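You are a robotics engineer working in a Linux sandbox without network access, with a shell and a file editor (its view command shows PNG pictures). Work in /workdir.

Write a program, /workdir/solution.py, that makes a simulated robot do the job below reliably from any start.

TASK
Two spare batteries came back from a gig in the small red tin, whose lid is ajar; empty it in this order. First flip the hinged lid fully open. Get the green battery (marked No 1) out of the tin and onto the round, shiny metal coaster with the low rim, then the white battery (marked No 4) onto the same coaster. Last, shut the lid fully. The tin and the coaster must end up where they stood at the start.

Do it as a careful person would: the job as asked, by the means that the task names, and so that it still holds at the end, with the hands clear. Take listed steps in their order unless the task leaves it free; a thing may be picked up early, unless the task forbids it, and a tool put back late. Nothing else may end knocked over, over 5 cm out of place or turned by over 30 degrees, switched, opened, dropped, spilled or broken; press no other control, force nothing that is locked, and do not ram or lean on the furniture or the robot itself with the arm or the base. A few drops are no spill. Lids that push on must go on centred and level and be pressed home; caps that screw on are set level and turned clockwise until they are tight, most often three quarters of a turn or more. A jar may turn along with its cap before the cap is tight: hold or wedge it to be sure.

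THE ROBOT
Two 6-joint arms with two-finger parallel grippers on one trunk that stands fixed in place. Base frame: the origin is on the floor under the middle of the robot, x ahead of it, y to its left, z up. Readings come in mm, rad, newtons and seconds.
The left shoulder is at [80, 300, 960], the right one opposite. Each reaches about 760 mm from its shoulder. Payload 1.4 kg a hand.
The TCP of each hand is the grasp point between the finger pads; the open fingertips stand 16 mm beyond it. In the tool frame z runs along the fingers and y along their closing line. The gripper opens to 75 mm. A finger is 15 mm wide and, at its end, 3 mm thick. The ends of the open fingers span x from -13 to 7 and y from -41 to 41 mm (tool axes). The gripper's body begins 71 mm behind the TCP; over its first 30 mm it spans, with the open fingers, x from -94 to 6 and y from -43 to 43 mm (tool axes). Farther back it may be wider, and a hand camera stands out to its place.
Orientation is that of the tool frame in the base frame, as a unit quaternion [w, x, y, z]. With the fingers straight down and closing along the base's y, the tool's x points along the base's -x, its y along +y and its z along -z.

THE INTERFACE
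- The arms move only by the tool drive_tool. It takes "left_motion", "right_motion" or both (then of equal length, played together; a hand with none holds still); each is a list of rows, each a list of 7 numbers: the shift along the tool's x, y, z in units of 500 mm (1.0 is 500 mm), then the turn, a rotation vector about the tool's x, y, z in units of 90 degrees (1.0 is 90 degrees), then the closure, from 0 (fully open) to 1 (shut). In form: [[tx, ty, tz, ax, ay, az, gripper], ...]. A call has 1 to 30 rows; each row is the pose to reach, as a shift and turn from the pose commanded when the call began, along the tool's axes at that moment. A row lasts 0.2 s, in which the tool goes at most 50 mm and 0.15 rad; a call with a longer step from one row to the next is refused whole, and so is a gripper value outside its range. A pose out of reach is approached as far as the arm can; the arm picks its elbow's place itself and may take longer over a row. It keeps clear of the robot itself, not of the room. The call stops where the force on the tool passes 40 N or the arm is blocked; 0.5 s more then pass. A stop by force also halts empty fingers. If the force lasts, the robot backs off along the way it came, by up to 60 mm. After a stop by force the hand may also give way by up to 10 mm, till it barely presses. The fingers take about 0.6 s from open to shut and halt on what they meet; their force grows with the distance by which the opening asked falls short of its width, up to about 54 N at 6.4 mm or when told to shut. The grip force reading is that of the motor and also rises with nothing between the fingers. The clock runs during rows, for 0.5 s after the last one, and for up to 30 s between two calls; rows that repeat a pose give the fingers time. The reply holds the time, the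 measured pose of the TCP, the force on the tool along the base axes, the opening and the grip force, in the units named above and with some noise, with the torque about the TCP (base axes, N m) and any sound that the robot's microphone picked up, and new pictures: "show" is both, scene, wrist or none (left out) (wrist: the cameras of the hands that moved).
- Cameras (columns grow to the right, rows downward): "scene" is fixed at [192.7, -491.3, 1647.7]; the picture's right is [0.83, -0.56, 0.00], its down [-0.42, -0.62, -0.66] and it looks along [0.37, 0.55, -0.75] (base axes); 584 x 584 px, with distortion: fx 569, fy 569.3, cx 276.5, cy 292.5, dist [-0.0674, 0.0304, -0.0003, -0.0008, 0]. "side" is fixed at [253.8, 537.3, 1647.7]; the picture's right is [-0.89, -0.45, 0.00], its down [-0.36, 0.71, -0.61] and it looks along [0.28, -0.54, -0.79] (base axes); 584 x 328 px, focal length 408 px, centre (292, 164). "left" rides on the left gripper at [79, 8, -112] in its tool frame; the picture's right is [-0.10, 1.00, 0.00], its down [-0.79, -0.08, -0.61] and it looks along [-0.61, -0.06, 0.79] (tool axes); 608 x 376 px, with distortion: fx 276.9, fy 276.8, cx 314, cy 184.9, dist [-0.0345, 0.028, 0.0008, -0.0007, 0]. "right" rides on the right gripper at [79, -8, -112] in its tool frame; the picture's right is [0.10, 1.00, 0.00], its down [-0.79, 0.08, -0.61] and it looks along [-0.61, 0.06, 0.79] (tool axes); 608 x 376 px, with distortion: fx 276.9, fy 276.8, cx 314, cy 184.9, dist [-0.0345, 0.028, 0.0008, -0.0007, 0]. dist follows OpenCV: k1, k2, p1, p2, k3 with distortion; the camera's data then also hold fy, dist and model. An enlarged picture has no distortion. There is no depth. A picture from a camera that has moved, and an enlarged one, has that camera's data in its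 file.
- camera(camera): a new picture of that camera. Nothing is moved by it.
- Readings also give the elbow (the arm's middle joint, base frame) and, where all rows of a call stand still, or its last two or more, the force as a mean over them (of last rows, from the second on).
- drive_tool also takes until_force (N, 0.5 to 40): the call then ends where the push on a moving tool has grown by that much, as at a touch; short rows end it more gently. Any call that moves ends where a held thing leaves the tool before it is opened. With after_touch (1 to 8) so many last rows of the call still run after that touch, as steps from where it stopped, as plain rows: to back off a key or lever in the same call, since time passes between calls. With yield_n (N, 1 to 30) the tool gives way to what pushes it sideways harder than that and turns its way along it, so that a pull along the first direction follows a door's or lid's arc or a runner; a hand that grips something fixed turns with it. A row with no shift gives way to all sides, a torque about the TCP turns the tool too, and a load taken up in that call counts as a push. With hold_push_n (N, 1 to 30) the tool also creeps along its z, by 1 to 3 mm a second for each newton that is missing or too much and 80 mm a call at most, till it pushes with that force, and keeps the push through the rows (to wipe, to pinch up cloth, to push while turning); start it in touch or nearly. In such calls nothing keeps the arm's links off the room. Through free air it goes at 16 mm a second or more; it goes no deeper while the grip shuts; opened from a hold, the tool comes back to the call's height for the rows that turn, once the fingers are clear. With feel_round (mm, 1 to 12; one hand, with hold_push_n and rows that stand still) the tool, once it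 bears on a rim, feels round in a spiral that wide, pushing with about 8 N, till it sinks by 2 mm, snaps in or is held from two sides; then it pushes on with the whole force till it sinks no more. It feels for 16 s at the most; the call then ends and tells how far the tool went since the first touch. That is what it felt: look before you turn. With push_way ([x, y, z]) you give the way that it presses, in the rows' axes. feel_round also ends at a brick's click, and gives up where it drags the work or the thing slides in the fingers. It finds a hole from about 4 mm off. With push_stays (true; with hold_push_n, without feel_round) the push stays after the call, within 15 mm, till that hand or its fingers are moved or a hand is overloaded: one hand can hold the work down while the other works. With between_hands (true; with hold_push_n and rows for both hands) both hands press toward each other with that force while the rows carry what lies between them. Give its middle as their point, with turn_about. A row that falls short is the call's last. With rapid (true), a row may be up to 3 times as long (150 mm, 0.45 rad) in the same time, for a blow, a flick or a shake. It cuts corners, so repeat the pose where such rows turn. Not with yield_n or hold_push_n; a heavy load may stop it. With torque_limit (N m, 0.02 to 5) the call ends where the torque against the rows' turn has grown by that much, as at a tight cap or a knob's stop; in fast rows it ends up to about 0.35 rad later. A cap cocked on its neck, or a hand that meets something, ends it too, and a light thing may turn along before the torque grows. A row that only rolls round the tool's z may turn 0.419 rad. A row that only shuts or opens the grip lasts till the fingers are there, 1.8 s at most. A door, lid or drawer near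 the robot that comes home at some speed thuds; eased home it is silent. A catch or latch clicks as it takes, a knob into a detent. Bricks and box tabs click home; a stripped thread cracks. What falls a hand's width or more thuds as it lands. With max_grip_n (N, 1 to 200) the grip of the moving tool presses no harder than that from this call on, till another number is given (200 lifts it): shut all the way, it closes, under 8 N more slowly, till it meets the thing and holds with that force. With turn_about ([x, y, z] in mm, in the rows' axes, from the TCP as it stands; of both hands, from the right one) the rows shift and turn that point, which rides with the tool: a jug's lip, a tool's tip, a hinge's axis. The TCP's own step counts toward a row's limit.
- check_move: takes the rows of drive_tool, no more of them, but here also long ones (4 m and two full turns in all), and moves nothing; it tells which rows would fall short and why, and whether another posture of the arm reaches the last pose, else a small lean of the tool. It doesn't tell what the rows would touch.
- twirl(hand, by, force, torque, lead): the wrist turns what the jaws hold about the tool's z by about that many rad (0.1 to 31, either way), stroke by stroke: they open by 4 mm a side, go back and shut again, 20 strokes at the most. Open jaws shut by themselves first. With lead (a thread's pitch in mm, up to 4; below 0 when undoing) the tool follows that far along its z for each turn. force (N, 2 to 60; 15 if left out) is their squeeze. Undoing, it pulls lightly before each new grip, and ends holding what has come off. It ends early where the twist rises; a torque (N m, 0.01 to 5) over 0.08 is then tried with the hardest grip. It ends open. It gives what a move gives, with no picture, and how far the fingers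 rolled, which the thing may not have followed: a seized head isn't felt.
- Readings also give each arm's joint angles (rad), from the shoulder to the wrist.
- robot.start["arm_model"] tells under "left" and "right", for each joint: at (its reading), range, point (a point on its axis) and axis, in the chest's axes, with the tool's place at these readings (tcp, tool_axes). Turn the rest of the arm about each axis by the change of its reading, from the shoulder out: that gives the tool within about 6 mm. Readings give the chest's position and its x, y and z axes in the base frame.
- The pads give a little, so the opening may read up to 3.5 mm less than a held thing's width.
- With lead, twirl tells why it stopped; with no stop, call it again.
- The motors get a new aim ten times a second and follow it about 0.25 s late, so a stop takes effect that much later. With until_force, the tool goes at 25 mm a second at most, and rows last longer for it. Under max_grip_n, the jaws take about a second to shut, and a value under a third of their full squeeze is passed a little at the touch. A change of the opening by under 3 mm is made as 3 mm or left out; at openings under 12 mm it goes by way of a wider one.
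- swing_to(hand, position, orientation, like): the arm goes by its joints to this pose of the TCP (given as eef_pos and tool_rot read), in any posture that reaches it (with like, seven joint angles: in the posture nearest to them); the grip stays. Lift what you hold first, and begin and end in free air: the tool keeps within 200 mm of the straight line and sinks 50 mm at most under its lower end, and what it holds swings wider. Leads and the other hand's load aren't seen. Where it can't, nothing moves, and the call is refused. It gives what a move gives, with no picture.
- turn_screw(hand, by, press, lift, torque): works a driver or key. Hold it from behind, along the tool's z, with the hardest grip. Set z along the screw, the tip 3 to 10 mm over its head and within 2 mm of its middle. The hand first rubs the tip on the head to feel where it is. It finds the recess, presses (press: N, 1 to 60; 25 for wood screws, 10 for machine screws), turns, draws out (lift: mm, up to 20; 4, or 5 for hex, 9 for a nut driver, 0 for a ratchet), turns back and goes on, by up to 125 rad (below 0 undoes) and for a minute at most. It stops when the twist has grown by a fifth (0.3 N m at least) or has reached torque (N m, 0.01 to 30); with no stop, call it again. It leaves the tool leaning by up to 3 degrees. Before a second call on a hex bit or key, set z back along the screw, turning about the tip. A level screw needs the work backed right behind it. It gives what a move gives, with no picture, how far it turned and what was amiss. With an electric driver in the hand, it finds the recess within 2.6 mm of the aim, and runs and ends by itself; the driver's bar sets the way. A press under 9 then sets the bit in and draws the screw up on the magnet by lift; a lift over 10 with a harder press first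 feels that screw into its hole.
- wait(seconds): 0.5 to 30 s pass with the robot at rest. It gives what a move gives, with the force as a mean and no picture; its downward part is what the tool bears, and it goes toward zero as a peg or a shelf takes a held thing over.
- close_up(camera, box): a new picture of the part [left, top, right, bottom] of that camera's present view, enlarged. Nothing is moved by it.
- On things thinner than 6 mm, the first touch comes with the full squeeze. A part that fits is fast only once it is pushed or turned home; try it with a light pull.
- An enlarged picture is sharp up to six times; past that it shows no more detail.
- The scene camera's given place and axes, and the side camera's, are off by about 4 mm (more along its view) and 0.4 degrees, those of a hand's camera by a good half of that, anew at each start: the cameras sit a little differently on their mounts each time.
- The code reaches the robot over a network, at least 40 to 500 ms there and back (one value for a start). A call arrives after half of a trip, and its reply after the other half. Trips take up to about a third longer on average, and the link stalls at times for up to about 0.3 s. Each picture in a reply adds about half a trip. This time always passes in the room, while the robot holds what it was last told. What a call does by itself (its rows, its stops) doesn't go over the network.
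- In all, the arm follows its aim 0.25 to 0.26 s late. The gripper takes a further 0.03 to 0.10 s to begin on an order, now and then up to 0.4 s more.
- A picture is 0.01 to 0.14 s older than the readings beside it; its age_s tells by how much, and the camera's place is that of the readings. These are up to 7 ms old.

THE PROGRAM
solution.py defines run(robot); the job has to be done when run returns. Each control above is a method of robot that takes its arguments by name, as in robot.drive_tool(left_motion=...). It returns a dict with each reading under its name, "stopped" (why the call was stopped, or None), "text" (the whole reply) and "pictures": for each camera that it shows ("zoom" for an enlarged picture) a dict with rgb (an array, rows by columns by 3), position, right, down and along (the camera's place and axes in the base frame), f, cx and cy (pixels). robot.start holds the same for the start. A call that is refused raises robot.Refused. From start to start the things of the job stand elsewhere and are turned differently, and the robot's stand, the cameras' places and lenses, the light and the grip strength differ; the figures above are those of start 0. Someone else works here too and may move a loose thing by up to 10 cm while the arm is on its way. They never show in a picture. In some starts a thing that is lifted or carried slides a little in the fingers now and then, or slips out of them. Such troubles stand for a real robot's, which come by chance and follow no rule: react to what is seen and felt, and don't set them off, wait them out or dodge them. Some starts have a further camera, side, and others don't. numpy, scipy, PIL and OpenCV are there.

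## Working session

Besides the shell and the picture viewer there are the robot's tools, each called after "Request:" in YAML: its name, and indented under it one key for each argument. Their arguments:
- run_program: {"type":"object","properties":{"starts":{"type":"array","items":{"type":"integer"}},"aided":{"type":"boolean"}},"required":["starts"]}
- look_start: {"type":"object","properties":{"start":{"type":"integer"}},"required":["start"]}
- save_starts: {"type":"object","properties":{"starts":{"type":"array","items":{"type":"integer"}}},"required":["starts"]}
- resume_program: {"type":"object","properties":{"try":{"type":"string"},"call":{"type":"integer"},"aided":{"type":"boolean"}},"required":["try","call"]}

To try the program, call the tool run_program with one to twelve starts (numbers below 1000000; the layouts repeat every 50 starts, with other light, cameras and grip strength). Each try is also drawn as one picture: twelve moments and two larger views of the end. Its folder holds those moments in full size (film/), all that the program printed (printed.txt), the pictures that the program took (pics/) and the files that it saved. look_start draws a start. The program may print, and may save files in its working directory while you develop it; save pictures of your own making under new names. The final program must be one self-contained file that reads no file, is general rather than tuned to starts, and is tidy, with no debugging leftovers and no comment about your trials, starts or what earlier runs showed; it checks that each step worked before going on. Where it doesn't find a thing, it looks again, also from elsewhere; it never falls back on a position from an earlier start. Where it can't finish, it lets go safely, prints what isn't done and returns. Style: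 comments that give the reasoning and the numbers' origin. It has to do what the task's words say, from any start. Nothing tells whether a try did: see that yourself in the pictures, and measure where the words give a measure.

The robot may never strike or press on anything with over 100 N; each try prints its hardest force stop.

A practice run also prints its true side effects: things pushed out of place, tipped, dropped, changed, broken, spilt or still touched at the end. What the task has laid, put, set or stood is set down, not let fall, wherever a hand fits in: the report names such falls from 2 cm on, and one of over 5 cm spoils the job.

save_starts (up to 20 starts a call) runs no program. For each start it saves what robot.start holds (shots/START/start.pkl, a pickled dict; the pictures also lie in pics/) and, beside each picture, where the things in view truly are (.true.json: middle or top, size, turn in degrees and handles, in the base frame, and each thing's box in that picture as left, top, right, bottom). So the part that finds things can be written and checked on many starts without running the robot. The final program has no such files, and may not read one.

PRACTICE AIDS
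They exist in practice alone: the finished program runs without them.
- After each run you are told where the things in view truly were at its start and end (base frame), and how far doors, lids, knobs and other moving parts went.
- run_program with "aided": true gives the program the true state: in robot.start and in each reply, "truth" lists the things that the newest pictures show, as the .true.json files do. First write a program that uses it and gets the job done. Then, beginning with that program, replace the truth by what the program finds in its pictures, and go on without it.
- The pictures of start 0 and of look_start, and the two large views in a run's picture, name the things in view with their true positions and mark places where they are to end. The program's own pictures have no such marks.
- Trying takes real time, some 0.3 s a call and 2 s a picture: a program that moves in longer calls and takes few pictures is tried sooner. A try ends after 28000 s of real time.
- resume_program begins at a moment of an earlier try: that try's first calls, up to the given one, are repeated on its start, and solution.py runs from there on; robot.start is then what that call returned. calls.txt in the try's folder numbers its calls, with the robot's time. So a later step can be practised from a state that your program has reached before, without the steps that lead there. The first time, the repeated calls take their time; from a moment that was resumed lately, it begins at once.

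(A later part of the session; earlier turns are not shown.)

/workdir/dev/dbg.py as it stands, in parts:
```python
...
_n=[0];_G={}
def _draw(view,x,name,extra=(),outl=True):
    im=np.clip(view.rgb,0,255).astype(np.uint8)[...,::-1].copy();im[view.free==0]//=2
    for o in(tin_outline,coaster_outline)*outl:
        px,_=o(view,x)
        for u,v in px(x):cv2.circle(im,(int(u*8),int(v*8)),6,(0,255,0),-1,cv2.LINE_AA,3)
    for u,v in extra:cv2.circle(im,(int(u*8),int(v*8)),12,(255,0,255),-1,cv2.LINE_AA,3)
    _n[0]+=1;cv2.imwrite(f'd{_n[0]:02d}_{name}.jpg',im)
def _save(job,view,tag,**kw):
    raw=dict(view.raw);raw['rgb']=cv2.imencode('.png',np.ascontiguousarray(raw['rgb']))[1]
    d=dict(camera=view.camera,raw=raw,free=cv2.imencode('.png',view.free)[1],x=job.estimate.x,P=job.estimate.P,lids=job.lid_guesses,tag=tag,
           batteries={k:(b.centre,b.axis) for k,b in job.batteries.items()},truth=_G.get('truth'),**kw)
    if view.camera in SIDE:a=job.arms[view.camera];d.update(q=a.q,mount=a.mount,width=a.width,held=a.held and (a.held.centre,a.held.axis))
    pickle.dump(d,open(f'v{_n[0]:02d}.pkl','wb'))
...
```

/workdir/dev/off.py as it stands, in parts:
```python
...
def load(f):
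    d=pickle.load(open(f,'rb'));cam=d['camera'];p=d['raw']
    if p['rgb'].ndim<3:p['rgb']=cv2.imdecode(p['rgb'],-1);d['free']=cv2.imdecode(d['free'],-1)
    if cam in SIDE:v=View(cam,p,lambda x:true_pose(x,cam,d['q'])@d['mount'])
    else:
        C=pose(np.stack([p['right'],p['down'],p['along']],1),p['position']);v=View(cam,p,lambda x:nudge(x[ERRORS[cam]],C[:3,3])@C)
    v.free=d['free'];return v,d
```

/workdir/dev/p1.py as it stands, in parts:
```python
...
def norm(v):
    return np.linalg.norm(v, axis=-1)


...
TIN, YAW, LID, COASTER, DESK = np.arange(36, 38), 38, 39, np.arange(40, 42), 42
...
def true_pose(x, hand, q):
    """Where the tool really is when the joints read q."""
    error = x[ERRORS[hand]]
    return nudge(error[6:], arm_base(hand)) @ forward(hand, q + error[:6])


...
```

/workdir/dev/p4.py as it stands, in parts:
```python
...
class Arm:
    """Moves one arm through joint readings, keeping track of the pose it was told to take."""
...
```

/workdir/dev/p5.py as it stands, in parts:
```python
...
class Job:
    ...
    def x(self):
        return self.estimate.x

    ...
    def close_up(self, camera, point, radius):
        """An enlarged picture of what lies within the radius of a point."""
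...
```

```bash
cd /workdir/dev; cat p1.py
```

```text
"""Empty the pick tin: open its lid, lay both batteries on the coaster, shut the lid.

The arms' readings are off by up to 2 cm and 6 degrees, far more than the 6 mm between
the two batteries. So the program keeps one Kalman estimate of the things' places and of
the arms' errors, and corrects it with every picture by fitting the outlines of the tin
and the coaster, whose sizes are known. Every pose is picked from a grid of candidates by
reach and by clearance. Lengths are in mm and angles in rad unless stated otherwise.
"""
import contextlib
import copy
import itertools

import cv2
import numpy as np
from scipy.spatial.transform import Rotation

deg = np.radians
inv = np.linalg.inv
UP = np.array([0.0, 0.0, 1.0])


class Mishap(Exception):
    """Something did not go as planned; the step looks again and starts over."""


class Failed(Exception):
    """A step of the job could not be done."""


# ------------------------------------------------------------------------------ geometry
# All of these take single values or stacks of them.

def norm(v):
    return np.linalg.norm(v, axis=-1)


def unit(v):
    return np.asarray(v) / (norm(v)[..., None] + 1e-12)


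def turn(axis, angle):
    """Rotation about axis 0 (x), 1 (y) or 2 (z)."""
    i, j = (axis + 1) % 3, (axis + 2) % 3
    R = np.zeros(np.shape(angle) + (3, 3))
    R[..., axis, axis] = 1
    R[..., i, i] = R[..., j, j] = np.cos(angle)
    R[..., j, i], R[..., i, j] = np.sin(angle), -np.sin(angle)
    return R


def from_rotvec(v):
    return Rotation.from_rotvec(v).as_matrix()


def to_rotvec(R):
    return Rotation.from_matrix(R).as_rotvec()


def pose(R, p):
    T = np.zeros(np.broadcast_shapes(R.shape[:-2], np.shape(p)[:-1]) + (4, 4))
    T[..., :3, :3], T[..., :3, 3], T[..., 3, 3] = R, p, 1
    return T


def carry(T, points):
    """The points (n x 3) moved by the pose T."""
    return points @ np.swapaxes(T[..., :3, :3], -1, -2) + T[..., None, :3, 3]


def shifted(T, by):
    return pose(T[..., :3, :3], T[..., :3, 3] + by)


def nudge(six, about):
    """A small shift and turn about a point, as a pose."""
    R = from_rotvec(six[3:])
    return pose(R, six[:3] + about - R @ about)


def grid(*axes):
    """All combinations of the values, one array for each argument."""
    return [a.ravel() for a in np.meshgrid(*axes, indexing="ij")]


def corners(low, high):
    return np.array(list(itertools.product(*zip(low, high))), float)


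def attitude(heading, lean, roll=0.0):
    """Fingers down, leaned out toward a heading, then rolled about their own axis."""
    return turn(2, heading) @ turn(1, np.pi - lean) @ turn(2, roll)


# ---------------------------------------------------------------------------- the robot
# Link sizes and joint ranges as robot.start["arm_model"] gives them. The six joints are
# counted as: heading, shoulder, elbow, wrist pitch, wrist sideways, roll.

SIDE = {"left": 1.0, "right": -1.0}
UPPER_ARM, FOREARM, WRIST_LINK, SHOULDER_OUT = 264.0, 252.2, 74.1, 20.0
ELBOW_STRAIGHT = 0.24
WRIST_TO_TCP = np.array([44.0, 0.0, 166.2])
# 0.05 rad inside the ranges, and the elbow 0.2 rad (3 mm) short of straight, where it would flip.
JOINT_LOW = np.array([-1.5, -1.0, ELBOW_STRAIGHT + 0.2, -1.48, -1.48, -2.0])
JOINT_HIGH = np.array([1.5, 1.6, 3.0, 1.48, 1.48, 2.0])
LONGEST_SPAN = np.sqrt(UPPER_ARM**2 + FOREARM**2 + 2 * UPPER_ARM * FOREARM * np.cos(0.18))
FULL_WIDTH = 75.0


def arm_base(hand):
    return np.array([60.0, 300.0 * SIDE[hand], 960.0])


def forward(hand, q):
    heading, shoulder, elbow, pitch, sideways, roll = np.moveaxis(q, -1, 0)
    fore, wrist = shoulder + elbow - ELBOW_STRAIGHT, shoulder + elbow + pitch
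    links = ((UPPER_ARM, shoulder), (FOREARM, fore), (WRIST_LINK, wrist))
    out = SHOULDER_OUT + sum(length * np.sin(a) for length, a in links)
    up = sum(length * np.cos(a) for length, a in links)
    centre = np.stack([out * np.cos(heading), out * np.sin(heading), up], -1)
    R = turn(2, heading) @ turn(1, wrist) @ turn(0, -sideways) @ turn(2, roll)
    return pose(R, arm_base(hand) + centre + R @ WRIST_TO_TCP)


def joints(hand, T):
    """Joint angles for a tool pose. Beyond reach they fall short of it, with the elbow just past its limit."""
    R = T[..., :3, :3]
    x, y, z = np.moveaxis(T[..., :3, 3] - R @ WRIST_TO_TCP - arm_base(hand), -1, 0)
    heading = np.arctan2(y, x)
    S = turn(2, -heading) @ R
    wrist = np.arctan2(S[..., 0, 2], S[..., 2, 2]) % (2 * np.pi)
    sideways = np.arcsin(np.clip(S[..., 1, 2], -1, 1))
    roll = np.arctan2(S[..., 1, 0], S[..., 1, 1])
    out = np.hypot(x, y) - SHOULDER_OUT - WRIST_LINK * np.sin(wrist)
    up = z - WRIST_LINK * np.cos(wrist)
    span, slope = np.minimum(np.hypot(out, up), LONGEST_SPAN), np.arctan2(out, up)

    def angle_at(near, far):
        return np.arccos(np.clip((near**2 + span**2 - far**2) / (2 * near * span), -1, 1))

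    shoulder = slope - angle_at(UPPER_ARM, FOREARM)
    elbow = slope + angle_at(FOREARM, UPPER_ARM) - shoulder + ELBOW_STRAIGHT
    return np.stack([heading, shoulder, elbow, wrist - shoulder - elbow, sideways, roll], -1)


def camera_mount(hand):
    """A hand camera's nominal pose in the tool frame (columns: right, down, along)."""
    along = unit([-0.61, -0.0595 * SIDE[hand], 0.79])
    right = unit(np.cross(along, UP))
    return pose(np.stack([right, np.cross(along, right), along], 1), [79.4, 7.8 * SIDE[hand], -112.6])


# A finger's shape in the tool frame, measured in side and front pictures of the gripper:
# its edge toward the camera is straight, the other edge flares, and it thickens from 3 mm.
FINGER_Z = np.array([-64.0, -58, -50, -37, -27, -12, 3, 16])
FINGER_FLARE = np.array([-94.0, -94, -75, -52, -44, -32, -19, -7])
FINGER_THICK = np.array([21.0, 21, 21, 17, 13, 7.5, 5, 3])
FINGER_EDGE = 6.5
FINGERTIP = np.array([0.0, 0.0, 16.0])
NOSE = np.array([[FINGER_FLARE[-1], 0.0, 16.0]])     # the corner that leads when the shut fingers lean out
BODY = np.array([[-94.0, -43, -92], [8, 43, -62]])
# The wrist motors and the camera's cube as (centre, radius) balls.
BALLS = [(np.array([-44.0, 0, z]), 32.0) for z in (-115, -155, -195, -235)]
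CAMERA_BALL = 17.0
# The body and camera sit 60 to 150 mm behind the tips, where a degree or two of error
# shows, so they count as this much bigger than they are.
BULK_MARGIN = 4.0


def finger_slices(width):
    """Corners of the fingers' cross-sections: finger x slice x 4 x 3."""
    return np.array([[[(x, side * (width / 2 + y), z) for x in (flare, FINGER_EDGE) for y in (0, thick)]
                      for z, flare, thick in zip(FINGER_Z, FINGER_FLARE, FINGER_THICK)]
                     for side in (-1, 1)])


def hand_balls(hand):
    mount = camera_mount(hand)
    cube = mount[:3, 3] - 11 * mount[:3, 2]
    stalk = [(np.array([x, 0, -125.0]), 8.0) for x in (0, 20, 40, 60)]
    return BALLS + stalk + [(cube, CAMERA_BALL)]


def with_radius(points, radius):
    """Points as balls (x, y, z, radius)."""
    return np.column_stack([points, np.full(len(points), radius)])


def finger_outline(width):
    return with_radius(finger_slices(width).reshape(-1, 3), 0.0)


def bulk_outline(hand):
    """Balls that bound the hand behind its fingers, to test it against the desk."""
    balls = [(*centre, radius + BULK_MARGIN) for centre, radius in hand_balls(hand)]
    return np.vstack([with_radius(corners(*BODY), BULK_MARGIN), balls])


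def hand_distance(hand, width, points):
    """Distance of points (tool frame) from the hand; below zero inside it."""
    def solid(*faces):
        outside = np.sqrt(sum(np.maximum(f, 0)**2 for f in faces))
        return outside + np.minimum(np.maximum.reduce(faces), 0)

    x, y, z = np.moveaxis(points, -1, 0)
    gap = np.abs(y) - width / 2
    # 0.76 and 0.95 are the cosines of the flare's and the back's slopes.
    finger = solid(np.maximum(x - FINGER_EDGE, 0.76 * (np.interp(z, FINGER_Z, FINGER_FLARE) - x)),
                   np.maximum(-gap, 0.95 * (gap - np.interp(z, FINGER_Z, FINGER_THICK))),
                   np.maximum(z - FINGER_Z[-1], FINGER_Z[0] - z))
    bulk = solid(*(np.maximum(low - v, v - high) for v, low, high in zip((x, y, z), *BODY)))
    for (cx, cy, cz), radius in hand_balls(hand):
        bulk = np.minimum(bulk, np.sqrt((x - cx)**2 + (y - cy)**2 + (z - cz)**2) - radius)
    return np.minimum(finger, bulk - BULK_MARGIN)


# --------------------------------------------------------------------------- the things
# Sizes as fitted to close-ups from many sides. The tin's frame: origin under its middle,
# x along the hinge, y toward the hinge. The lid's frame: the same when shut, but with its
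# origin on the hinge.

TIN_BOX = np.array([[-45.0, -30, 0], [45, 30, 19.4]])
TIN_FLOOR = 2.0
HINGE = np.array([0.0, 32, 21])
LID_BOXES = np.array([[[-47.4, -64.3, -0.6], [47.4, 0.5, 0.7]],      # plate
                      [[-47.4, -64.3, -7.1], [47.4, -63.3, 0.7]],    # front skirt
                      [[-11.6, -68.8, -1.0], [11.6, -63.3, 0.5]]])   # thumb tab
LID_AJAR, LID_OPEN = deg(30), deg(114)    # the hinge's stop is at 115 degrees
# What lies on the coaster rests level with its rim, which therefore stops nothing from rolling off.
COASTER_RADIUS, COASTER_TOP = 43.0, 8.0
CELL_RADIUS, CELL_HALF = 7.0, 25.0        # an AA battery
DESK_HEIGHT = 933.0                       # only the first guess: the estimate refines it


def lid_frame(angle):
    return pose(turn(0, -np.asarray(angle)), HINGE)


def circle(radius, z, count):
    a = np.arange(count) * 2 * np.pi / count
    return np.stack([radius * np.cos(a), radius * np.sin(a), np.full(count, z)], 1)


def box_edges(box, step):
    """Points along a box's twelve edges, and each one's edge direction."""
    points, directions = [], []
    for axis, size in enumerate(box[1] - box[0]):
        count = int(size / step)
        for others, k in itertools.product(itertools.product((0, 1), repeat=2), range(count)):
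            points.append(box[0] + np.insert(np.array(others, float), axis, (k + 0.5) / count) * (box[1] - box[0]))
            directions.append(np.eye(3)[axis])
    return np.array(points), np.array(directions)


class Battery:
    """A battery's middle and axis, in the base frame or (when held) in the tool frame."""

    def __init__(self, centre, axis):
        self.centre, self.axis = centre, axis

    def moved(self, T):
        return Battery(T[:3, :3] @ self.centre + T[:3, 3], T[:3, :3] @ self.axis)

    def frame(self):
        """For a battery that lies flat: x along it, z up."""
        return pose(turn(2, np.arctan2(self.axis[1], self.axis[0])), self.centre)

    def balls(self):
        # Balls out to 4 mm from the ends cover the square shoulders well enough.
        along = np.linspace(4 - CELL_HALF, CELL_HALF - 4, 11)[:, None]
        return with_radius(self.centre + along * self.axis, CELL_RADIUS)

    def hull(self):
        side = unit(np.cross(self.axis, [0.1, 0.1, 1]))
        axes = np.array([side, np.cross(self.axis, side), self.axis])
        return self.centre + np.vstack([circle(CELL_RADIUS, end, 8) for end in (-CELL_HALF, CELL_HALF)]) @ axes

    def distance(self, points):
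        along = np.clip((points - self.centre) @ self.axis, 4 - CELL_HALF, CELL_HALF - 4)
        return norm(points - self.centre - along[..., None] * self.axis) - CELL_RADIUS


# ------------------------------------------------------------------------- the estimate
# One state vector: for each arm six joint offsets and a shift and turn of its base; for
# each fixed camera a shift and turn; the tin's x, y, yaw and lid angle; the coaster's x, y;
# the desk's height.

ERRORS = {"left": np.arange(0, 12), "right": np.arange(12, 24),
          "scene": np.arange(24, 30), "side": np.arange(30, 36)}
TIN, YAW, LID, COASTER, DESK = np.arange(36, 38), 38, 39, np.arange(40, 42), 42
# Spreads as found by comparing readings with pictures; the wrist joints err most.
ARM_SPREAD = np.r_[deg([0.5, 0.5, 0.7, 2.5, 1.5, 2.0]), [4.0] * 3, deg([0.4] * 3)]
CAMERA_SPREAD = np.r_[[4.0] * 3, deg([0.4] * 3)]
# Backlash and flexing, which change from one posture to the next.
ARM_DRIFT = np.r_[deg([0.15, 0.1, 0.1, 0.2, 0.2, 0.2]), [0.5] * 3, [0.0] * 3]


def tin_frame(x):
    return pose(turn(2, x[YAW]), np.r_[x[TIN], x[DESK]])


def coaster_centre(x):
    return np.r_[x[COASTER], x[DESK]]


def frame_of(x, place):
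    """The frame that whatever lies in the tin, on the coaster or on the mat moves along with."""
    if place == "tin":
        return tin_frame(x)
    return pose(np.eye(3), coaster_centre(x) if place == "coaster" else x[DESK] * UP)


def in_tin(x, points):
    return (np.abs((points[..., :2] - x[TIN]) @ turn(2, x[YAW])[:2, :2]) < TIN_BOX[1, :2]).all(-1)


def on_coaster(x, points, margin=0.0):
    return norm(points[..., :2] - x[COASTER]) < COASTER_RADIUS + margin


def place_of(x, point):
    return "tin" if in_tin(x, point) else "coaster" if on_coaster(x, point) else "mat"


def floor_under(x, points, margin=0.0):
    return x[DESK] + TIN_FLOOR * in_tin(x, points) + COASTER_TOP * on_coaster(x, points, margin)


def true_pose(x, hand, q):
    """Where the tool really is when the joints read q."""
    error = x[ERRORS[hand]]
    return nudge(error[6:], arm_base(hand)) @ forward(hand, q + error[:6])


def linearised(function, x, active):
    """A function's value at the state x, and its slopes along the active parts of the state."""
    value = function(x)
    J = np.zeros((len(value), len(x)))
    for i in active:
        J[:, i] = (function(x + 1e-5 * (np.arange(len(x)) == i)) - value) / 1e-5
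    return value, J


class Estimate:
    """The state x with its covariance P. Methods return a new estimate."""

    def __init__(self, x, P):
        self.x, self.P = x, P

    @staticmethod
    def initial():
        spread = np.r_[ARM_SPREAD, ARM_SPREAD, CAMERA_SPREAD, CAMERA_SPREAD, 100, 100, 1, 1, 100, 100, 8]
        return Estimate(np.zeros(len(spread)), np.diag(spread**2)).with_values([LID, DESK], [LID_AJAR, DESK_HEIGHT])

    def loosened(self, index, spread):
        P = self.P.copy()
        P[index, index] += np.square(spread)
        return Estimate(self.x, P)

    def with_values(self, index, values):
        x = self.x.copy()
        x[index] = values
        return Estimate(x, self.P)

    def surprise(self, later):
        """By how many standard deviations, all told, a later estimate differs from this one."""
        change = later.x - self.x
        return np.sqrt(change @ np.linalg.solve(self.P, change))

    def updated(self, misfit, around, active, noise, weight=1.0, cutoff=np.inf):
        """Kalman update that drives misfit(x) to zero, linearised at the state `around`.

        Misfits beyond the cutoff lose weight (Cauchy), so stray edges do little harm.
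        """
        r, J = linearised(misfit, around, active)
        x, prior = around, inv(self.P)
        for k in range(6):
            w = weight / noise**2 / (1 + ((r + J @ (x - around)) * (2 + k) / cutoff)**2)
            P = inv(prior + J.T @ (J * w[:, None]))
            x = self.x - P @ J.T @ (w * (r + J @ (self.x - around)))
        return Estimate(x, (P + P.T) / 2)
```

```bash
cd /workdir/dev; cat p4.py; cat dbg.py; cat film.py; cat res.sh; cat mk.sh
```

```text
# ------------------------------------------------------------------------------ one arm

# How far friction keeps each moving joint behind its command, as fitted to the readings.
PLAY = deg([0.17, 0.75, 0.4, 0.2, 0.4, 0.25])
# mm a row: in free air, with a battery, near things, and where a jolt would set a battery rolling.
FAST, CARRYING, SLOW, GENTLE = 30.0, 15.0, 5.0, 2.0


class Arm:
    """Moves one arm through joint readings, keeping track of the pose it was told to take."""

    def __init__(self, robot, hand):
        self.robot, self.hand = robot, hand
        self.mount = camera_mount(hand)
        self.closure, self.held = 0.0, None
        self.raised = self.calibrated = False
        self.read(robot.start)
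        self.command = self.reading
        # Parked over the place where it starts, which is known to be free, and 130 mm above the desk.
        place = self.reading[:3, 3]
        self.home = joints(hand, pose(attitude(bearing(hand, place), deg(25)), [place[0] + 30, place[1], 1060]))

    def read(self, reply):
        R = Rotation.from_quat(np.roll(reply[self.hand + "_tool_rot"], -1)).as_matrix()
        self.reading = pose(R, np.array(reply[self.hand + "_eef_pos"]))
        self.q, self.width = joints(self.hand, self.reading), reply[self.hand + "_width"]

    def play(self, commands, **options):
        """Run one row for each commanded pose. Returns why the arm stopped early, if it did."""
        for first in range(0, len(commands), 25):       # 25 rows stay under half a turn
            part = np.array(commands[first:first + 25])
            steps = inv(self.command) @ part
            rows = np.column_stack([steps[:, :3, 3] / 500, to_rotvec(steps[:, :3, :3]) / (np.pi / 2),
                                    np.full(len(part), self.closure)])
            reply = self.robot.drive_tool(**{self.hand + "_motion": rows.tolist()}, **options)
            self.read(reply)
            self.command = self.reading if reply["stopped"] else part[-1]      # a stop resets it
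            if reply["stopped"]:
                return reply["stopped"]
        return None

    def anchor(self):
        """Rows only ever shift the last command; an absolute move makes it known exactly."""
        quaternion = np.roll(Rotation.from_matrix(self.command[:3, :3]).as_quat(), 1)
        self.read(self.robot.swing_to(hand=self.hand, position=self.command[:3, 3].tolist(),
                                      orientation=quaternion.tolist()))

    def follow(self, via, step):
        """Go through the via points, leading each joint by as much as friction holds it back."""
        told = joints(self.hand, self.command)
        lead = np.clip(told - self.q, -deg(1.5), deg(1.5))
        path, last = [told], self.q
        for q in fill_in(self.hand, [self.q, *via], step):
            # A joint at rest keeps the lead that was measured; one that moves takes up its play.
            lead = lead + np.minimum(np.abs(q - last) / PLAY, 1) * (np.sign(q - last) * PLAY - lead)
            # Asked for more than the joints can do, the arm would lose track of its command.
            path.append(np.clip(q + lead, JOINT_LOW - 0.04, JOINT_HIGH + 0.04))
            last = q
        path = [told, *fill_in(self.hand, path, 1.4 * step)]
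        # Ease into the end, so that the arm has come to rest when it is read.
        ending = [path[-1] + rest * (path[-2] - path[-1]) for rest in (0.4, 0.1, 0, 0)]
        stopped = self.play(forward(self.hand, np.array(path[1:-1] + ending)))
        if stopped:
            raise Mishap(f"the {self.hand} arm {stopped}")

    def miss(self, q):
        """What is still lacking from the tool's place to that of the readings q."""
        return forward(self.hand, q)[:3, 3] - self.reading[:3, 3]

    def settle(self, q, height_tolerance):
        """Correct to 1.2 mm sideways. The shoulder sticks and slips, so height can't be had as exactly."""
        for _ in range(3):
            if norm(self.miss(q) / [1.2, 1.2, height_tolerance]) > 1:
                self.follow([q], SLOW)

    def sink_to(self, q):
        """Come down on a pose. Aiming 4 mm deeper makes sure of the touch and presses with about 2 N."""
        self.follow([lifted(self.hand, q, -4.0)], SLOW)
        if self.miss(q)[2] < -8:        # on top of a battery or a wall it would stay 12 mm or more too high
            raise Mishap(f"the {self.hand} hand came down on something")

    def relax(self):
        """Stop pressing. Friction then keeps the arm where it is when what it rests on gives way."""
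        self.play([self.reading])

    def holds_battery(self):
        """The pads give by up to 3.5 mm."""
        return self.closure == 1 and 2 * CELL_RADIUS - 4 < self.width < 2 * CELL_RADIUS + 1.5

    def set_opening(self, width, **options):
        self.closure = 1 - width / FULL_WIDTH
        self.play([self.command] * 2, **options)

    def rise_to_home(self):
        """The hands may start below the desk's edge, so straight up comes first."""
        start = self.command
        heights = np.arange(0, 1000 - start[2, 3], 20.0)
        self.play([shifted(start, height * UP) for height in heights])
        self.raised = True
        self.follow([self.home], FAST)
        self.anchor()

# ---------------- development only
import pickle,time,traceback
np.set_printoptions(suppress=True,linewidth=200,precision=1)
_n=[0];_G={}
def _draw(view,x,name,extra=(),outl=True):
    im=np.clip(view.rgb,0,255).astype(np.uint8)[...,::-1].copy();im[view.free==0]//=2
    for o in(tin_outline,coaster_outline)*outl:
        px,_=o(view,x)
        for u,v in px(x):cv2.circle(im,(int(u*8),int(v*8)),6,(0,255,0),-1,cv2.LINE_AA,3)
    for u,v in extra:cv2.circle(im,(int(u*8),int(v*8)),12,(255,0,255),-1,cv2.LINE_AA,3)
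    _n[0]+=1;cv2.imwrite(f'd{_n[0]:02d}_{name}.jpg',im)
def _save(job,view,tag,**kw):
    raw=dict(view.raw);raw['rgb']=cv2.imencode('.png',np.ascontiguousarray(raw['rgb']))[1]
    d=dict(camera=view.camera,raw=raw,free=cv2.imencode('.png',view.free)[1],x=job.estimate.x,P=job.estimate.P,lids=job.lid_guesses,tag=tag,
           batteries={k:(b.centre,b.axis) for k,b in job.batteries.items()},truth=_G.get('truth'),**kw)
    if view.camera in SIDE:a=job.arms[view.camera];d.update(q=a.q,mount=a.mount,width=a.width,held=a.held and (a.held.centre,a.held.axis))
    pickle.dump(d,open(f'v{_n[0]:02d}.pkl','wb'))
_vi=View.__init__
def _vinit(self,camera,picture,place):_vi(self,camera,picture,place);self.raw=picture
View.__init__=_vinit
_fit=Job.fit
def _f(self,thing,view,prior,any_yaw=False):
    _G['job']=self
    t=time.time();r=_fit(self,thing,view,prior,any_yaw);x=r[0].x
    _draw(view,x,thing+'_'+view.camera);_save(self,view,thing,prior=(prior.x,prior.P),any_yaw=any_yaw,fitted=(x,r[0].P))
    print(f'  [{_n[0]}] fit {thing} {view.camera} q {r[1]:.2f} s {r[2]:.1f} tin {x[TIN]} yaw {np.degrees(x[YAW])%360-360:.1f} lid {np.degrees(x[LID]):.1f} co {x[COASTER]} desk {x[DESK]:.1f} {time.time()-t:.1f}s')
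    return r
Job.fit=_f
_fb=find_battery
def find_battery(view,x,colour,around,radius,last_axis=None):
    t=time.time();b,s=_fb(view,x,colour,around,radius,last_axis)
    if b:
        _draw(view,x,'b_'+colour,view.project(x,b.centre+np.array([-25,17.5,25])[:,None]*b.axis),False);_save(_G['job'],view,'battery',colour=colour,around=around,radius=radius,last_axis=last_axis,found=(b.centre,b.axis,s))
        tr=[np.array(k['centre']) for k in (_G.get('truth') or []) if 'battery' in k['name'] and 'centre' in k]
        tr=min(tr,key=lambda c:norm(c-b.centre)) if tr else None
        print(f'  [{_n[0]}] {colour} {s:.2f} {place_of(x,b.centre)} {b.centre} yaw {np.degrees(np.arctan2(b.axis[1],b.axis[0])):.0f} true {tr} {time.time()-t:.1f}s')
    return b,s
_fo=Arm.follow
def _follow(self,via,step):
    try:_fo(self,via,step)
    finally:print(f'    {self.hand} to {forward(self.hand,via[-1])[:3,3]} miss {self.miss(via[-1])} w {self.width} t {self.t} F {self.F}')
Arm.follow=_follow
_so=Arm.set_opening
def _seto(self,width,**o):
    _so(self,width,**o);print(f'    open {width} -> {self.width} t {self.t}')
    if _G.get('film') and self.raised and true_pose(_G['job'].x,self.hand,self.q)[2,3]<975:
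        j=_G['job'];p=true_pose(j.x,self.hand,self.q)[:3,3]
        for c in [self.hand]+j.fixed_cameras[:1]:
            v=j.close_up(c,p,60);_draw(v,j.x,'grip_'+c,(),False);_save(j,v,'grip')
            print(f'  [{_n[0]}] TRUE',[k['centre'] for k in (_G.get('truth') or []) if 'battery' in k['name'] or 'coaster' in k['name']])
Arm.set_opening=_seto
_rd=Arm.read
def _read(self,reply):
    _rd(self,reply);self.t=reply['t'];self.F=reply[self.hand+'_force']
    odd=[l for l in reply['text'].split('\n') if l.strip() and not l.startswith(('t:','left_','right_','chest')) and 'joints allow' not in l]
    if odd and reply is not self.robot.start:print('TEXT',' | '.join(odd)[:300])
Arm.read=_read
def _gname(g):
    k=GRIPS.index(g)%30;return '%s %d/%d'%(g.hand,(15,25,35,43,50)[k//6],(-15,-8,0,9,15,21)[k%6])
_pc=plan_carry
def plan_carry(x,b,o):
    t=time.time();r=_pc(x,b,o);print(f'PLAN {_gname(r[0])} -> {_gname(r[1])} {time.time()-t:.1f}s' if r[0] else 'NO PLAN');return r
_pk=Job.pick
def _pick(self,colour,g,tk):
    c,T,w=plan_pick(self.x,g,self.batteries[colour],self.others(colour));print(f'PICK {colour} cost {c:.1f} w {w} at {T[:3,3]}');return _pk(self,colour,g,tk)
Job.pick=_pick
_ly=Job.lay
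def _lay(self,giving_up=False):
    colour,g,tk=self.load;o=self.others(colour)
    c,T=plan_release(self.x,g,*(coaster_spots(self.x,g,o) if g is tk else relay_spots(self.x,tk,o)),o)
    if T is not None:
        B=T@inv(g.pose);print(f'LAY {colour} cost {c:.1f} at {B[:3,3]} yaw {np.degrees(np.arctan2(B[1,0],B[0,0])):.0f} twist {np.degrees(np.arcsin(B[2,1])):.0f} slope {np.degrees(np.arcsin(-B[2,0])):.0f}')
    return _ly(self,giving_up)
Job.lay=_lay
class _Proxy:
    def __init__(s,r):s._r=r;s.start=r.start;s.Refused=r.Refused
    def __getattr__(s,k):
        f=getattr(s._r,k)
        def g(**kw):
            r=f(**kw)
            if r.get('truth'):_G['truth']=r['truth']['things'] if isinstance(r['truth'],dict) else r['truth']
            return r
        return g
_run=run
def run(robot):
    _run(_Proxy(robot))
_G['film']=True
#!/bin/bash
# summary of runs
for d in /workdir/runs/$1*; do echo "== $(basename $d)"; cut -c1-150 $d/printed.txt | grep "^LAY\|^PICK\|Trying\|Stopped\|Not done\|TEXT\|NO PLAN\|Trace\|Error" | sed 's/  */ /g' | grep -v "heard: thud"; done
#!/bin/bash
cd /workdir/dev; cat p1.py p2.py p3.py p4.py p5.py "$@" > ../solution.py; python3 -m py_compile ../solution.py && echo built; rm -rf ../__pycache__
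```

```bash
cd /workdir/dev; ls ../runs/021_start1; cut -c1-200 ../runs/021_start1/printed.txt | awk '/^LAY.*twist -[345]/{n=45} n>0{print;n--}'
```

```text
calls.txt
d01_tin_scene.jpg
d02_tin_scene.jpg
d03_tin_side.jpg
d04_coaster_scene.jpg
d05_coaster_scene.jpg
d06_coaster_side.jpg
d07_tin_left.jpg
d08_tin_left.jpg
d09_tin_left.jpg
d10_tin_left.jpg
d11_tin_left.jpg
d12_tin_left.jpg
d13_tin_left.jpg
d14_tin_left.jpg
d15_tin_left.jpg
d16_tin_left.jpg
d17_tin_left.jpg
d18_b_green.jpg
d19_b_white.jpg
d20_coaster_left.jpg
d21_tin_left.jpg
d22_b_green.jpg
d23_b_white.jpg
d24_tin_left.jpg
d25_tin_left.jpg
d26_coaster_left.jpg
d27_b_green.jpg
d28_tin_right.jpg
d29_coaster_right.jpg
d30_tin_right.jpg
d31_coaster_right.jpg
d32_b_green.jpg
d33_coaster_right.jpg
d34_coaster_right.jpg
d35_coaster_right.jpg
d36_tin_right.jpg
d37_b_white.jpg
d38_b_green.jpg
d39_tin_right.jpg
d40_coaster_right.jpg
d41_b_green.jpg
d42_tin_right.jpg
d43_coaster_right.jpg
d44_b_green.jpg
d45_tin_right.jpg
d46_coaster_right.jpg
d47_b_green.jpg
d48_tin_right.jpg
d49_coaster_right.jpg
d50_b_green.jpg
d51_tin_right.jpg
d52_coaster_right.jpg
d53_b_green.jpg
d54_tin_right.jpg
d55_coaster_right.jpg
d56_b_green.jpg
d57_tin_right.jpg
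d58_coaster_right.jpg
d59_b_green.jpg
d60_tin_right.jpg
d61_coaster_right.jpg
d62_b_green.jpg
d63_tin_right.jpg
d64_coaster_right.jpg
d65_b_green.jpg
d66_tin_right.jpg
d67_coaster_right.jpg
d68_b_green.jpg
film
film.png
pics
printed.txt
solution.py
v01.pkl
v02.pkl
v03.pkl
v04.pkl
v05.pkl
v06.pkl
v07.pkl
v08.pkl
v09.pkl
v10.pkl
v11.pkl
v12.pkl
v13.pkl
v14.pkl
v15.pkl
v16.pkl
v17.pkl
v18.pkl
v19.pkl
v20.pkl
v21.pkl
v22.pkl
v23.pkl
v24.pkl
v25.pkl
v26.pkl
v27.pkl
v28.pkl
v29.pkl
v30.pkl
v31.pkl
v32.pkl
v33.pkl
v34.pkl
v35.pkl
v36.pkl
v37.pkl
v38.pkl
v39.pkl
v40.pkl
v41.pkl
v42.pkl
v43.pkl
v44.pkl
v45.pkl
v46.pkl
v47.pkl
v48.pkl
v49.pkl
v50.pkl
v51.pkl
v52.pkl
v53.pkl
v54.pkl
v55.pkl
v56.pkl
v57.pkl
v58.pkl
v59.pkl
v60.pkl
v61.pkl
v62.pkl
v63.pkl
v64.pkl
v65.pkl
v66.pkl
v67.pkl
v68.pkl
LAY green cost 11.7 at [770.3 -86.6 948.7] yaw 51 twist -45 slope 0
    right to [ 741.6 -105.1  979.2] miss [ 1.3 -0.2  5. ] w 13.0 t 158.9 F [-8.8, -2.2, -0.3]
  [33] fit coaster right q 0.95 s 1.4 tin [628.  100.7] yaw -40.0 lid 113.0 co [784.7 -56.7] desk 933.7 0.1s
    right to [ 742.9 -107.3  981. ] miss [-0.5 -0.7  0.8] w 13.0 t 160.9 F [-6.7, -1.4, -1.1]
  [34] fit coaster right q 0.93 s 0.3 tin [628.  100.8] yaw -40.0 lid 113.0 co [784.7 -56.7] desk 933.7 0.1s
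    right to [ 743.  -107.5  947. ] miss [-1.  -1.  -3.6] w 13.0 t 164.2 F [0.4, -1.2, 2.1]
    open 16.3 -> 16.0 t 166.1
    right to [ 732.5 -123.6  951. ] miss [ 0.3 -3.4  1.9] w 16.0 t 171.8 F [7.7, 2.8, 0.6]
    open 0.0 -> 0.0 t 173.5
    right to [ 732.5 -123.6  951. ] miss [-0.2 -0.1 -0.4] w 0.0 t 174.9 F [-4.0, -1.2, -1.8]
    right to [ 747.4 -105.9  951. ] miss [-1.2  2.3 -4.8] w 0.0 t 180.2 F [-8.6, -3.3, -1.2]
    right to [ 742.3 -112.   951. ] miss [-2.1 -0.9 -5.5] w 0.0 t 183.4 F [5.5, 2.4, 0.5]
    right to [ 742.  -112.1  981. ] miss [ 1.5 -0.3  9.8] w 0.0 t 185.7 F [-0.2, 0.6, -1.6]
    right to [ 676.7 -110.3 1037.5] miss [-0.4  1.   6.4] w 75.0 t 189.9 F [7.0, 2.3, 0.1]
  [35] fit coaster right q 0.99 s 1.2 tin [628.  100.7] yaw -40.0 lid 113.0 co [783.8 -55.7] desk 933.7 0.1s
    right to [ 556.8   53.  1020.5] miss [ 0.6 -1.1  3.3] w 75.0 t 193.3 F [5.0, 4.7, 1.4]
  [36] fit tin right q 0.88 s 1.4 tin [627.9 100.5] yaw -40.0 lid 113.0 co [784.2 -55.3] desk 933.9 0.1s
  [37] white 0.91 tin [640.1  88.8 942.9] yaw 2 true [633.  88. 942.] 0.3s
  [38] green 0.89 mat [ 778.3 -106.8  940.9] yaw 3 true [ 771. -105.  940.] 0.3s
    right to [ 666.7 -153.2 1038.2] miss [-2.2  0.7  1.1] w 75.0 t 198.1 F [-3.9, -1.1, -0.1]
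  [39] fit tin right q 0.00 s 0.0 tin [627.9 100.5] yaw -40.0 lid 113.0 co [784.2 -55.3] desk 933.9 0.1s
  [40] fit coaster right q 0.96 s 1.4 tin [627.8 100.6] yaw -40.0 lid 113.0 co [784.5 -55.7] desk 933.9 0.1s
  [41] green 0.83 mat [ 778.3 -106.   940.9] yaw 3 true [ 771. -105.  940.] 0.3s
NO PLAN
Trying again: the green battery or the coaster is out of reach
    right to [ 611.1 -134.1 1083.6] miss [-0.9 -0.5  1.3] w 75.0 t 202.1 F [-2.4, -1.7, -2.9]
  [42] fit tin right q 0.95 s 0.7 tin [627.8 100.7] yaw -40.0 lid 113.0 co [784.7 -55.9] desk 933.8 0.1s
  [43] fit coaster right q 0.98 s 0.5 tin [627.8 100.6] yaw -40.0 lid 113.0 co [784.6 -55.8] desk 933.8 0.1s
  [44] green 0.80 mat [ 778.5 -106.1  940.8] yaw 2 true [ 771. -105.  940.] 0.3s
NO PLAN
Trying again: the green battery or the coaster is out of reach
    right to [ 683.5 -187.7 1033.2] miss [-1.   2.8  0.1] w 75.0 t 206.8 F [-2.6, 0.3, 0.2]
  [45] fit tin right q 0.89 s 1.0 tin [627.7 100.4] yaw -40.0 lid 113.0 co [784.6 -55.9] desk 933.8 0.1s
  [46] fit coaster right q 0.97 s 0.5 tin [627.7 100.5] yaw -40.0 lid 113.0 co [784.6 -55.9] desk 933.8 0.1s
  [47] green 0.71 mat [ 778.1 -106.4  940.8] yaw 2 true [ 771. -105.  940.] 0.3s
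NO PLAN
Trying again: the green battery or the coaster is out of reach
    right to [ 627.7 -186.9 1083.1] miss [-0.1 -0.1  1.9] w 75.0 t 210.9 F [6.8, 1.5, 3.1]
  [48] fit tin right q 0.98 s 0.6 tin [627.7 100.5] yaw -40.0 lid 113.0 co [784.6 -56. ] desk 933.7 0.1s
  [49] fit coaster right q 0.99 s 0.1 tin [627.7 100.5] yaw -40.0 lid 113.0 co [784.6 -56. ] desk 933.8 0.1s
  [50] green 0.81 mat [ 778.5 -106.2  940.8] yaw 5 true [ 771. -105.  940.] 0.3s
NO PLAN
Trying again: the green battery or the coaster is out of reach
    right to [ 659.2 -124.  1038.7] miss [ 1.  -1.   0.1] w 75.0 t 221.6 F [-5.8, -0.5, -1.2]
  [51] fit tin right q 0.00 s 0.0 tin [627.7 100.5] yaw -40.0 lid 113.0 co [784.6 -56. ] desk 933.8 0.0s
```

```bash
cd /workdir/dev; grep -n "" ../runs/021_start1/calls.txt | cut -c1-150 | sed -n 70,110p; ls ../runs/021_start1/film; cat e6.py; cat tile.py
```

```text
70:70 126.0 s drive_tool
71:71 126.9 s drive_tool
72:72 127.0 s close_up
73:73 130.6 s drive_tool
74:74 130.7 s close_up
75:75 133.7 s drive_tool
76:76 133.8 s close_up
77:77 134.2 s close_up
78:78 134.5 s close_up
79:79 136.8 s drive_tool
80:80 142.5 s drive_tool
81:81 143.3 s drive_tool
82:82 144.8 s drive_tool
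83:83 146.2 s drive_tool
84:84 149.1 s drive_tool
85:85 150.9 s drive_tool
86:86 154.0 s drive_tool
87:87 158.9 s drive_tool
88:88 159.1 s close_up
89:89 160.9 s drive_tool
90:90 161.0 s close_up
91:91 164.2 s drive_tool
92:92 165.1 s drive_tool
93:93 166.1 s drive_tool
94:94 167.8 s wait
95:95 171.8 s drive_tool
96:96 173.5 s drive_tool
97:97 174.9 s drive_tool
98:98 180.2 s drive_tool
99:99 183.4 s drive_tool
100:100 185.7 s drive_tool
101:101 189.9 s drive_tool
102:102 190.1 s close_up
103:103 193.3 s drive_tool
104:104 193.5 s close_up
105:105 194.2 s camera
106:106 194.4 s close_up
107:107 198.1 s drive_tool
108:108 198.2 s close_up
109:109 198.5 s close_up
110:110 198.8 s close_up
00_0s.png
01_7s.png
02_26s.png
03_46s.png
04_64s.png
05_81s.png
06_109s.png
07_134s.png
08_159s.png
09_190s.png
10_218s.png
11_248s.png

def run(robot):
    np.set_printoptions(suppress=True,precision=1,linewidth=200)
    arm=Arm(robot,'left');arm.closure=1.0
    def st(r=None):
        p=robot.close_up(camera='left',box=[180,120,450,330]);th=p['truth'];th=th['things'] if isinstance(th,dict) else th
        print([{a:b for a,b in k.items() if a not in('box','size','pivot','axis')} for k in th if 'tin lid' in k['name']],r and (r['left_eef_pos'],r['left_force'],r['t'],'thud' in r['text']))
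    st(robot.start)
    way=arm.reading[:3,:3].T@unit([-0.12,-0.13,-1])
    for k in range(12):
        r=robot.drive_tool(left_motion=[[*(way*z/500),0,0,0,1] for z in(0.5,1,1.5)]);st(r)
import sys,numpy as np,cv2
from PIL import Image
out=sys.argv[1];n=int(sys.argv[2]);fs=sys.argv[3:]
ims=[np.array(Image.open(f).convert('RGB')) for f in fs]
H=max(i.shape[0] for i in ims);W=max(i.shape[1] for i in ims)
rows=(len(ims)+n-1)//n
M=np.zeros((rows*H,n*W,3),np.uint8)
for k,i in enumerate(ims):
    i=i.copy();cv2.putText(i,fs[k].split('/')[-1][:-4],(5,18),0,0.55,(255,255,0),2)
    M[k//n*H:k//n*H+i.shape[0],k%n*W:k%n*W+i.shape[1]]=i
Image.fromarray(M).save(out)
```

```bash
cd /workdir/dev; python3 tile.py /tmp/a.png 3 ../runs/021_start1/d33_coaster_right.jpg ../runs/021_start1/d34_coaster_right.jpg ../runs/021_start1/d35_coaster_right.jpg ../runs/021_start1/d38_b_green.jpg ../runs/021_start1/d41_b_green.jpg ../runs/021_start1/d32_b_green.jpg
```

```text
(no output)
```

View /tmp/a.png

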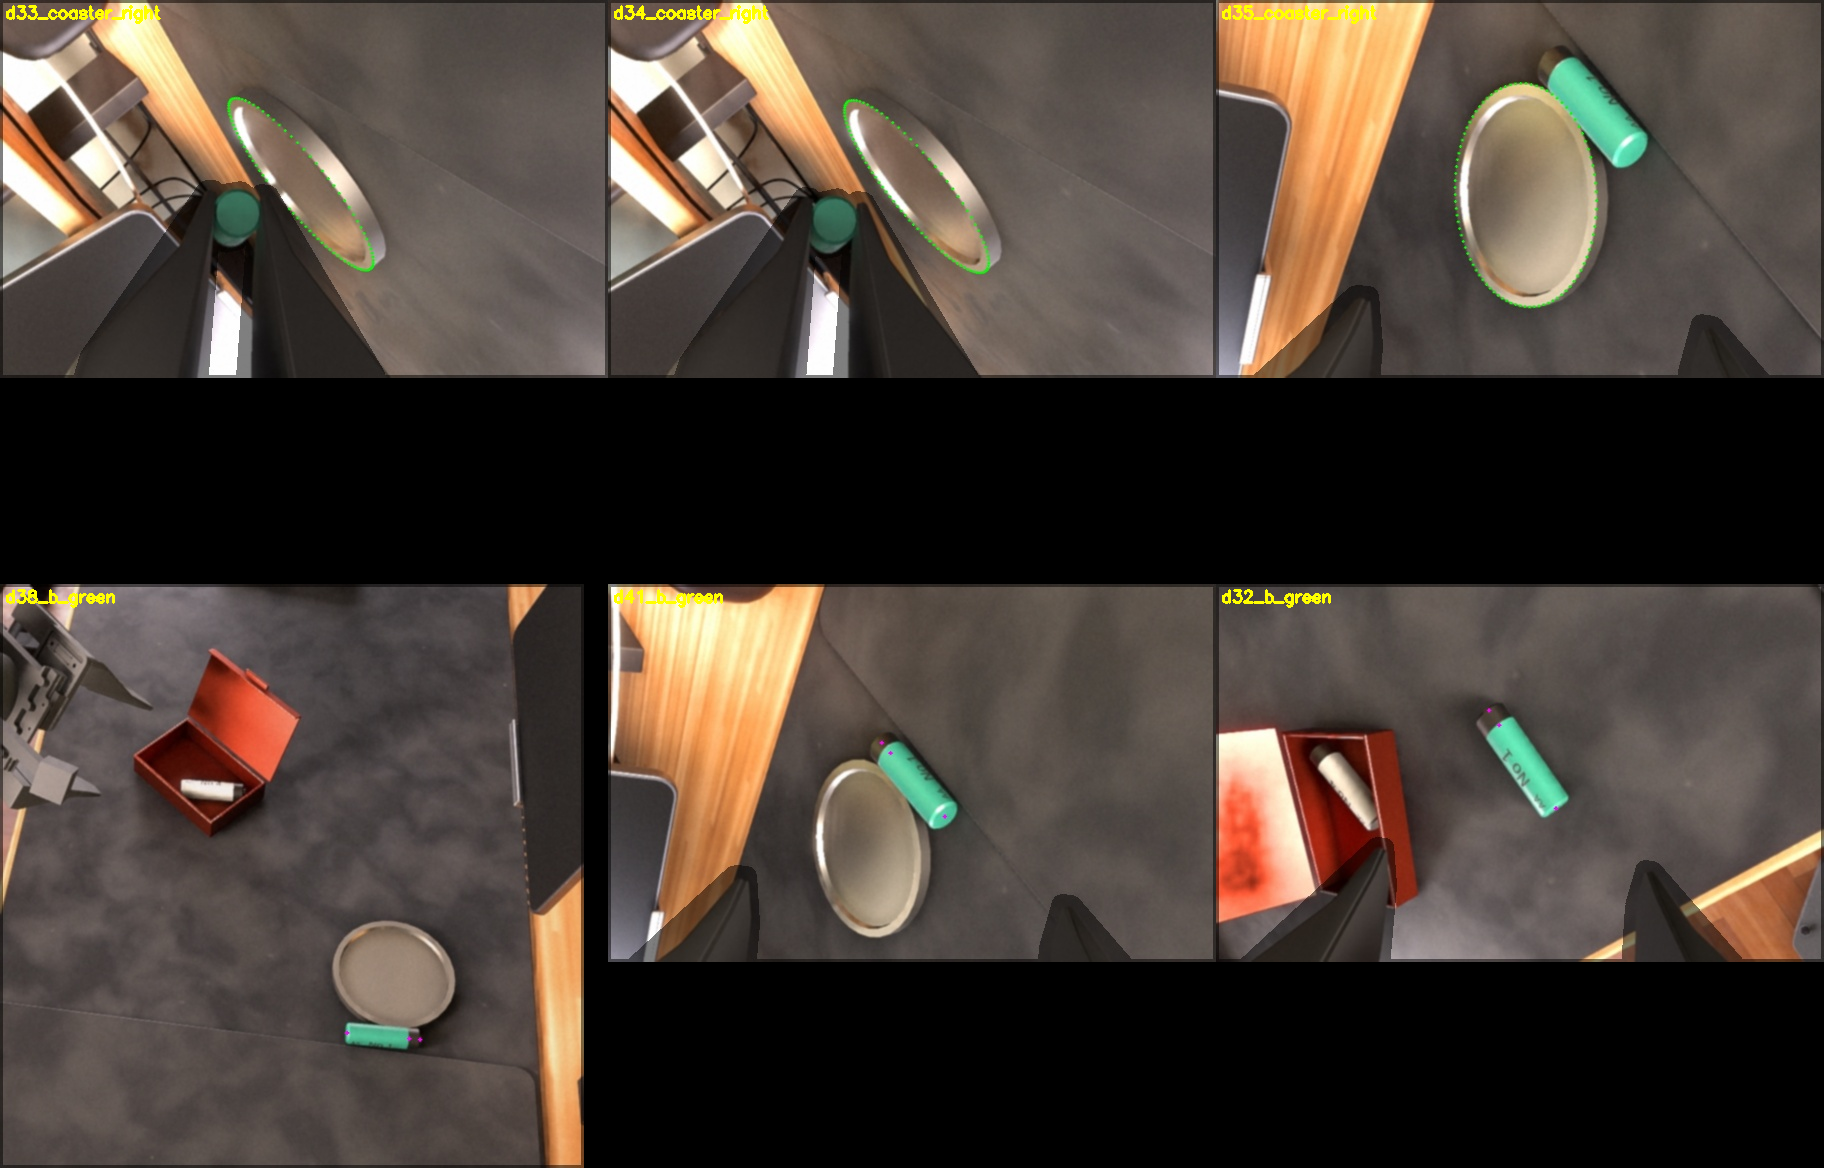

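```bash
cd /workdir/dev; cat > film.py <<'EOF'
_G['film']=True
_fo2=Arm.follow
def _follow2(self,via,step):
    try:_fo2(self,via,step)
    finally:
        j=_G.get('job')
        if j and self.raised:
            T=true_pose(j.x,self.hand,self.q);p=T[:3,3]
            if p[2]<995 and norm(p[:2]-j.x[COASTER])<85:
                for c in [self.hand]+j.fixed_cameras[:1]:
                    v=j.close_up(c,np.r_[(p[:2]+j.x[COASTER])/2,945],70);_draw(v,j.x,'mv_'+c,(),False);_save(j,v,'grip')
                tr={k['name']:k for k in _G.get('truth') or []}
                co=[k for n,k in tr.items() if 'coaster' in n]
                if co:
                    c=np.array(co[0]['centre'])
                    print(f'  [{_n[0]}] TRUE rel',[(n[:5],np.array(k['centre'])-c*[1,1,0],k.get('turn_deg',k.get('turn'))) for n,k in tr.items() if 'battery' in n],'coaster',c,'| est tcp rel',p-np.r_[j.x[COASTER],0])
Arm.follow=_follow2
EOF
python3 - <<'EOF'
import pickle
d=pickle.load(open('/workdir/runs/021_start1/v35.pkl','rb'))
for k in d['truth']:print(k)
EOF
./mk.sh dbg.py film.py
```

```text
{'name': 'pick tin lid', 'centre': [650.0, 135.0, 987.0], 'handles': [[657.0, 145.0, 1016.0]], 'moves': 'turns', 'axis': [-0.77, 0.64, 0.0], 'pivot': [641.0, 125.0, 954.0], 'now': 113.4, 'shut_open': [0.0, 115.0]}
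{'name': 'rechargeable battery', 'centre': [771.0, -105.0, 940.0], 'size': [14.0, 50.0, 14.0], 'yaw': -87.0, 'tilt': 84, 'foot_top_z': [932.0, 948.0]}
{'name': 'metal coaster', 'centre': [777.0, -55.0, 937.0], 'size': [86.0, 86.0, 8.0], 'yaw': -169.0, 'tilt': 0, 'foot_top_z': [933.0, 941.0]}
{'name': 'rechargeable battery', 'centre': [633.0, 88.0, 942.0], 'size': [14.0, 50.0, 14.0], 'yaw': -87.0, 'tilt': 17, 'foot_top_z': [933.0, 951.0]}
{'name': 'mouse pad', 'centre': [685.0, -301.0, 934.0], 'size': [375.0, 380.0, 2.0], 'yaw': -90.0, 'tilt': 0, 'foot_top_z': [933.0, 935.0]}
{'name': 'earbud case', 'centre': [886.0, -194.0, 1058.0], 'size': [76.0, 24.0, 55.0], 'yaw': -90.0, 'tilt': 8, 'foot_top_z': [1029.0, 1087.0]}
{'name': 'pick tin', 'centre': [620.0, 100.0, 943.0], 'size': [90.0, 60.0, 20.0], 'yaw': -40.0, 'tilt': 0, 'foot_top_z': [933.0, 953.0]}
{'name': 'earbud case lid', 'centre': [888.0, -188.0, 1098.0], 'handles': [[877.0, -188.0, 1090.0]], 'moves': 'turns', 'axis': [0.0, 1.0, 0.0], 'pivot': [901.0, -188.0, 1084.0], 'now': -0.0, 'shut_open': [0.0, 95.0]}
{'name': 'speaker key', 'centre': [904.0, -138.0, 973.0], 'handles': [[902.0, -138.0, 973.0]], 'moves': 'slides', 'axis': [1.0, -0.07, 0.0], 'now': -0.0, 'shut_open': [0.0, 2.0]}
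{'name': 'clear key', 'centre': [620.0, 369.0, 946.0], 'handles': [[620.0, 369.0, 948.0]], 'moves': 'slides', 'axis': [0.06, 0.0, -1.0], 'now': -0.0, 'shut_open': [0.0, 2.0]}
{'name': 'desk mat', 'centre': [682.0, 113.0, 932.0], 'size': [1215.0, 390.0, 3.0], 'yaw': -90.0, 'tilt': 0, 'foot_top_z': [930.0, 933.0]}
{'name': 'keypad full stop key', 'centre': [620.0, 388.0, 946.0], 'handles': [[620.0, 388.0, 948.0]], 'moves': 'slides', 'axis': [0.06, 0.0, -1.0], 'now': -0.0, 'shut_open': [0.0, 2.0]}
{'name': 'keypad enter key', 'centre': [640.0, 369.0, 947.0], 'handles': [[640.0, 369.0, 949.0]], 'moves': 'slides', 'axis': [0.06, 0.0, -1.0], 'now': -0.0, 'shut_open': [0.0, 2.0]}
{'name': 'keypad zero key', 'centre': [620.0, 416.0, 946.0], 'handles': [[620.0, 416.0, 948.0]], 'moves': 'slides', 'axis': [0.06, 0.0, -1.0], 'now': -0.0, 'shut_open': [0.0, 2.0]}
{'name': 'small speaker', 'centre': [928.0, -140.0, 965.0], 'size': [90.0, 44.0, 70.0], 'yaw': -94.0, 'tilt': 0, 'foot_top_z': [930.0, 1000.0]}
{'name': 'keypad three key', 'centre': [640.0, 388.0, 947.0], 'handles': [[640.0, 388.0, 949.0]], 'moves': 'slides', 'axis': [0.06, 0.0, -1.0], 'now': -0.0, 'shut_open': [0.0, 2.0]}
built
```

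```bash
cd /workdir/dev; sed -i "s/k.get('turn_deg',k.get('turn'))/k.get('yaw')/" film.py; ./mk.sh dbg.py film.py
```

```text
built
```

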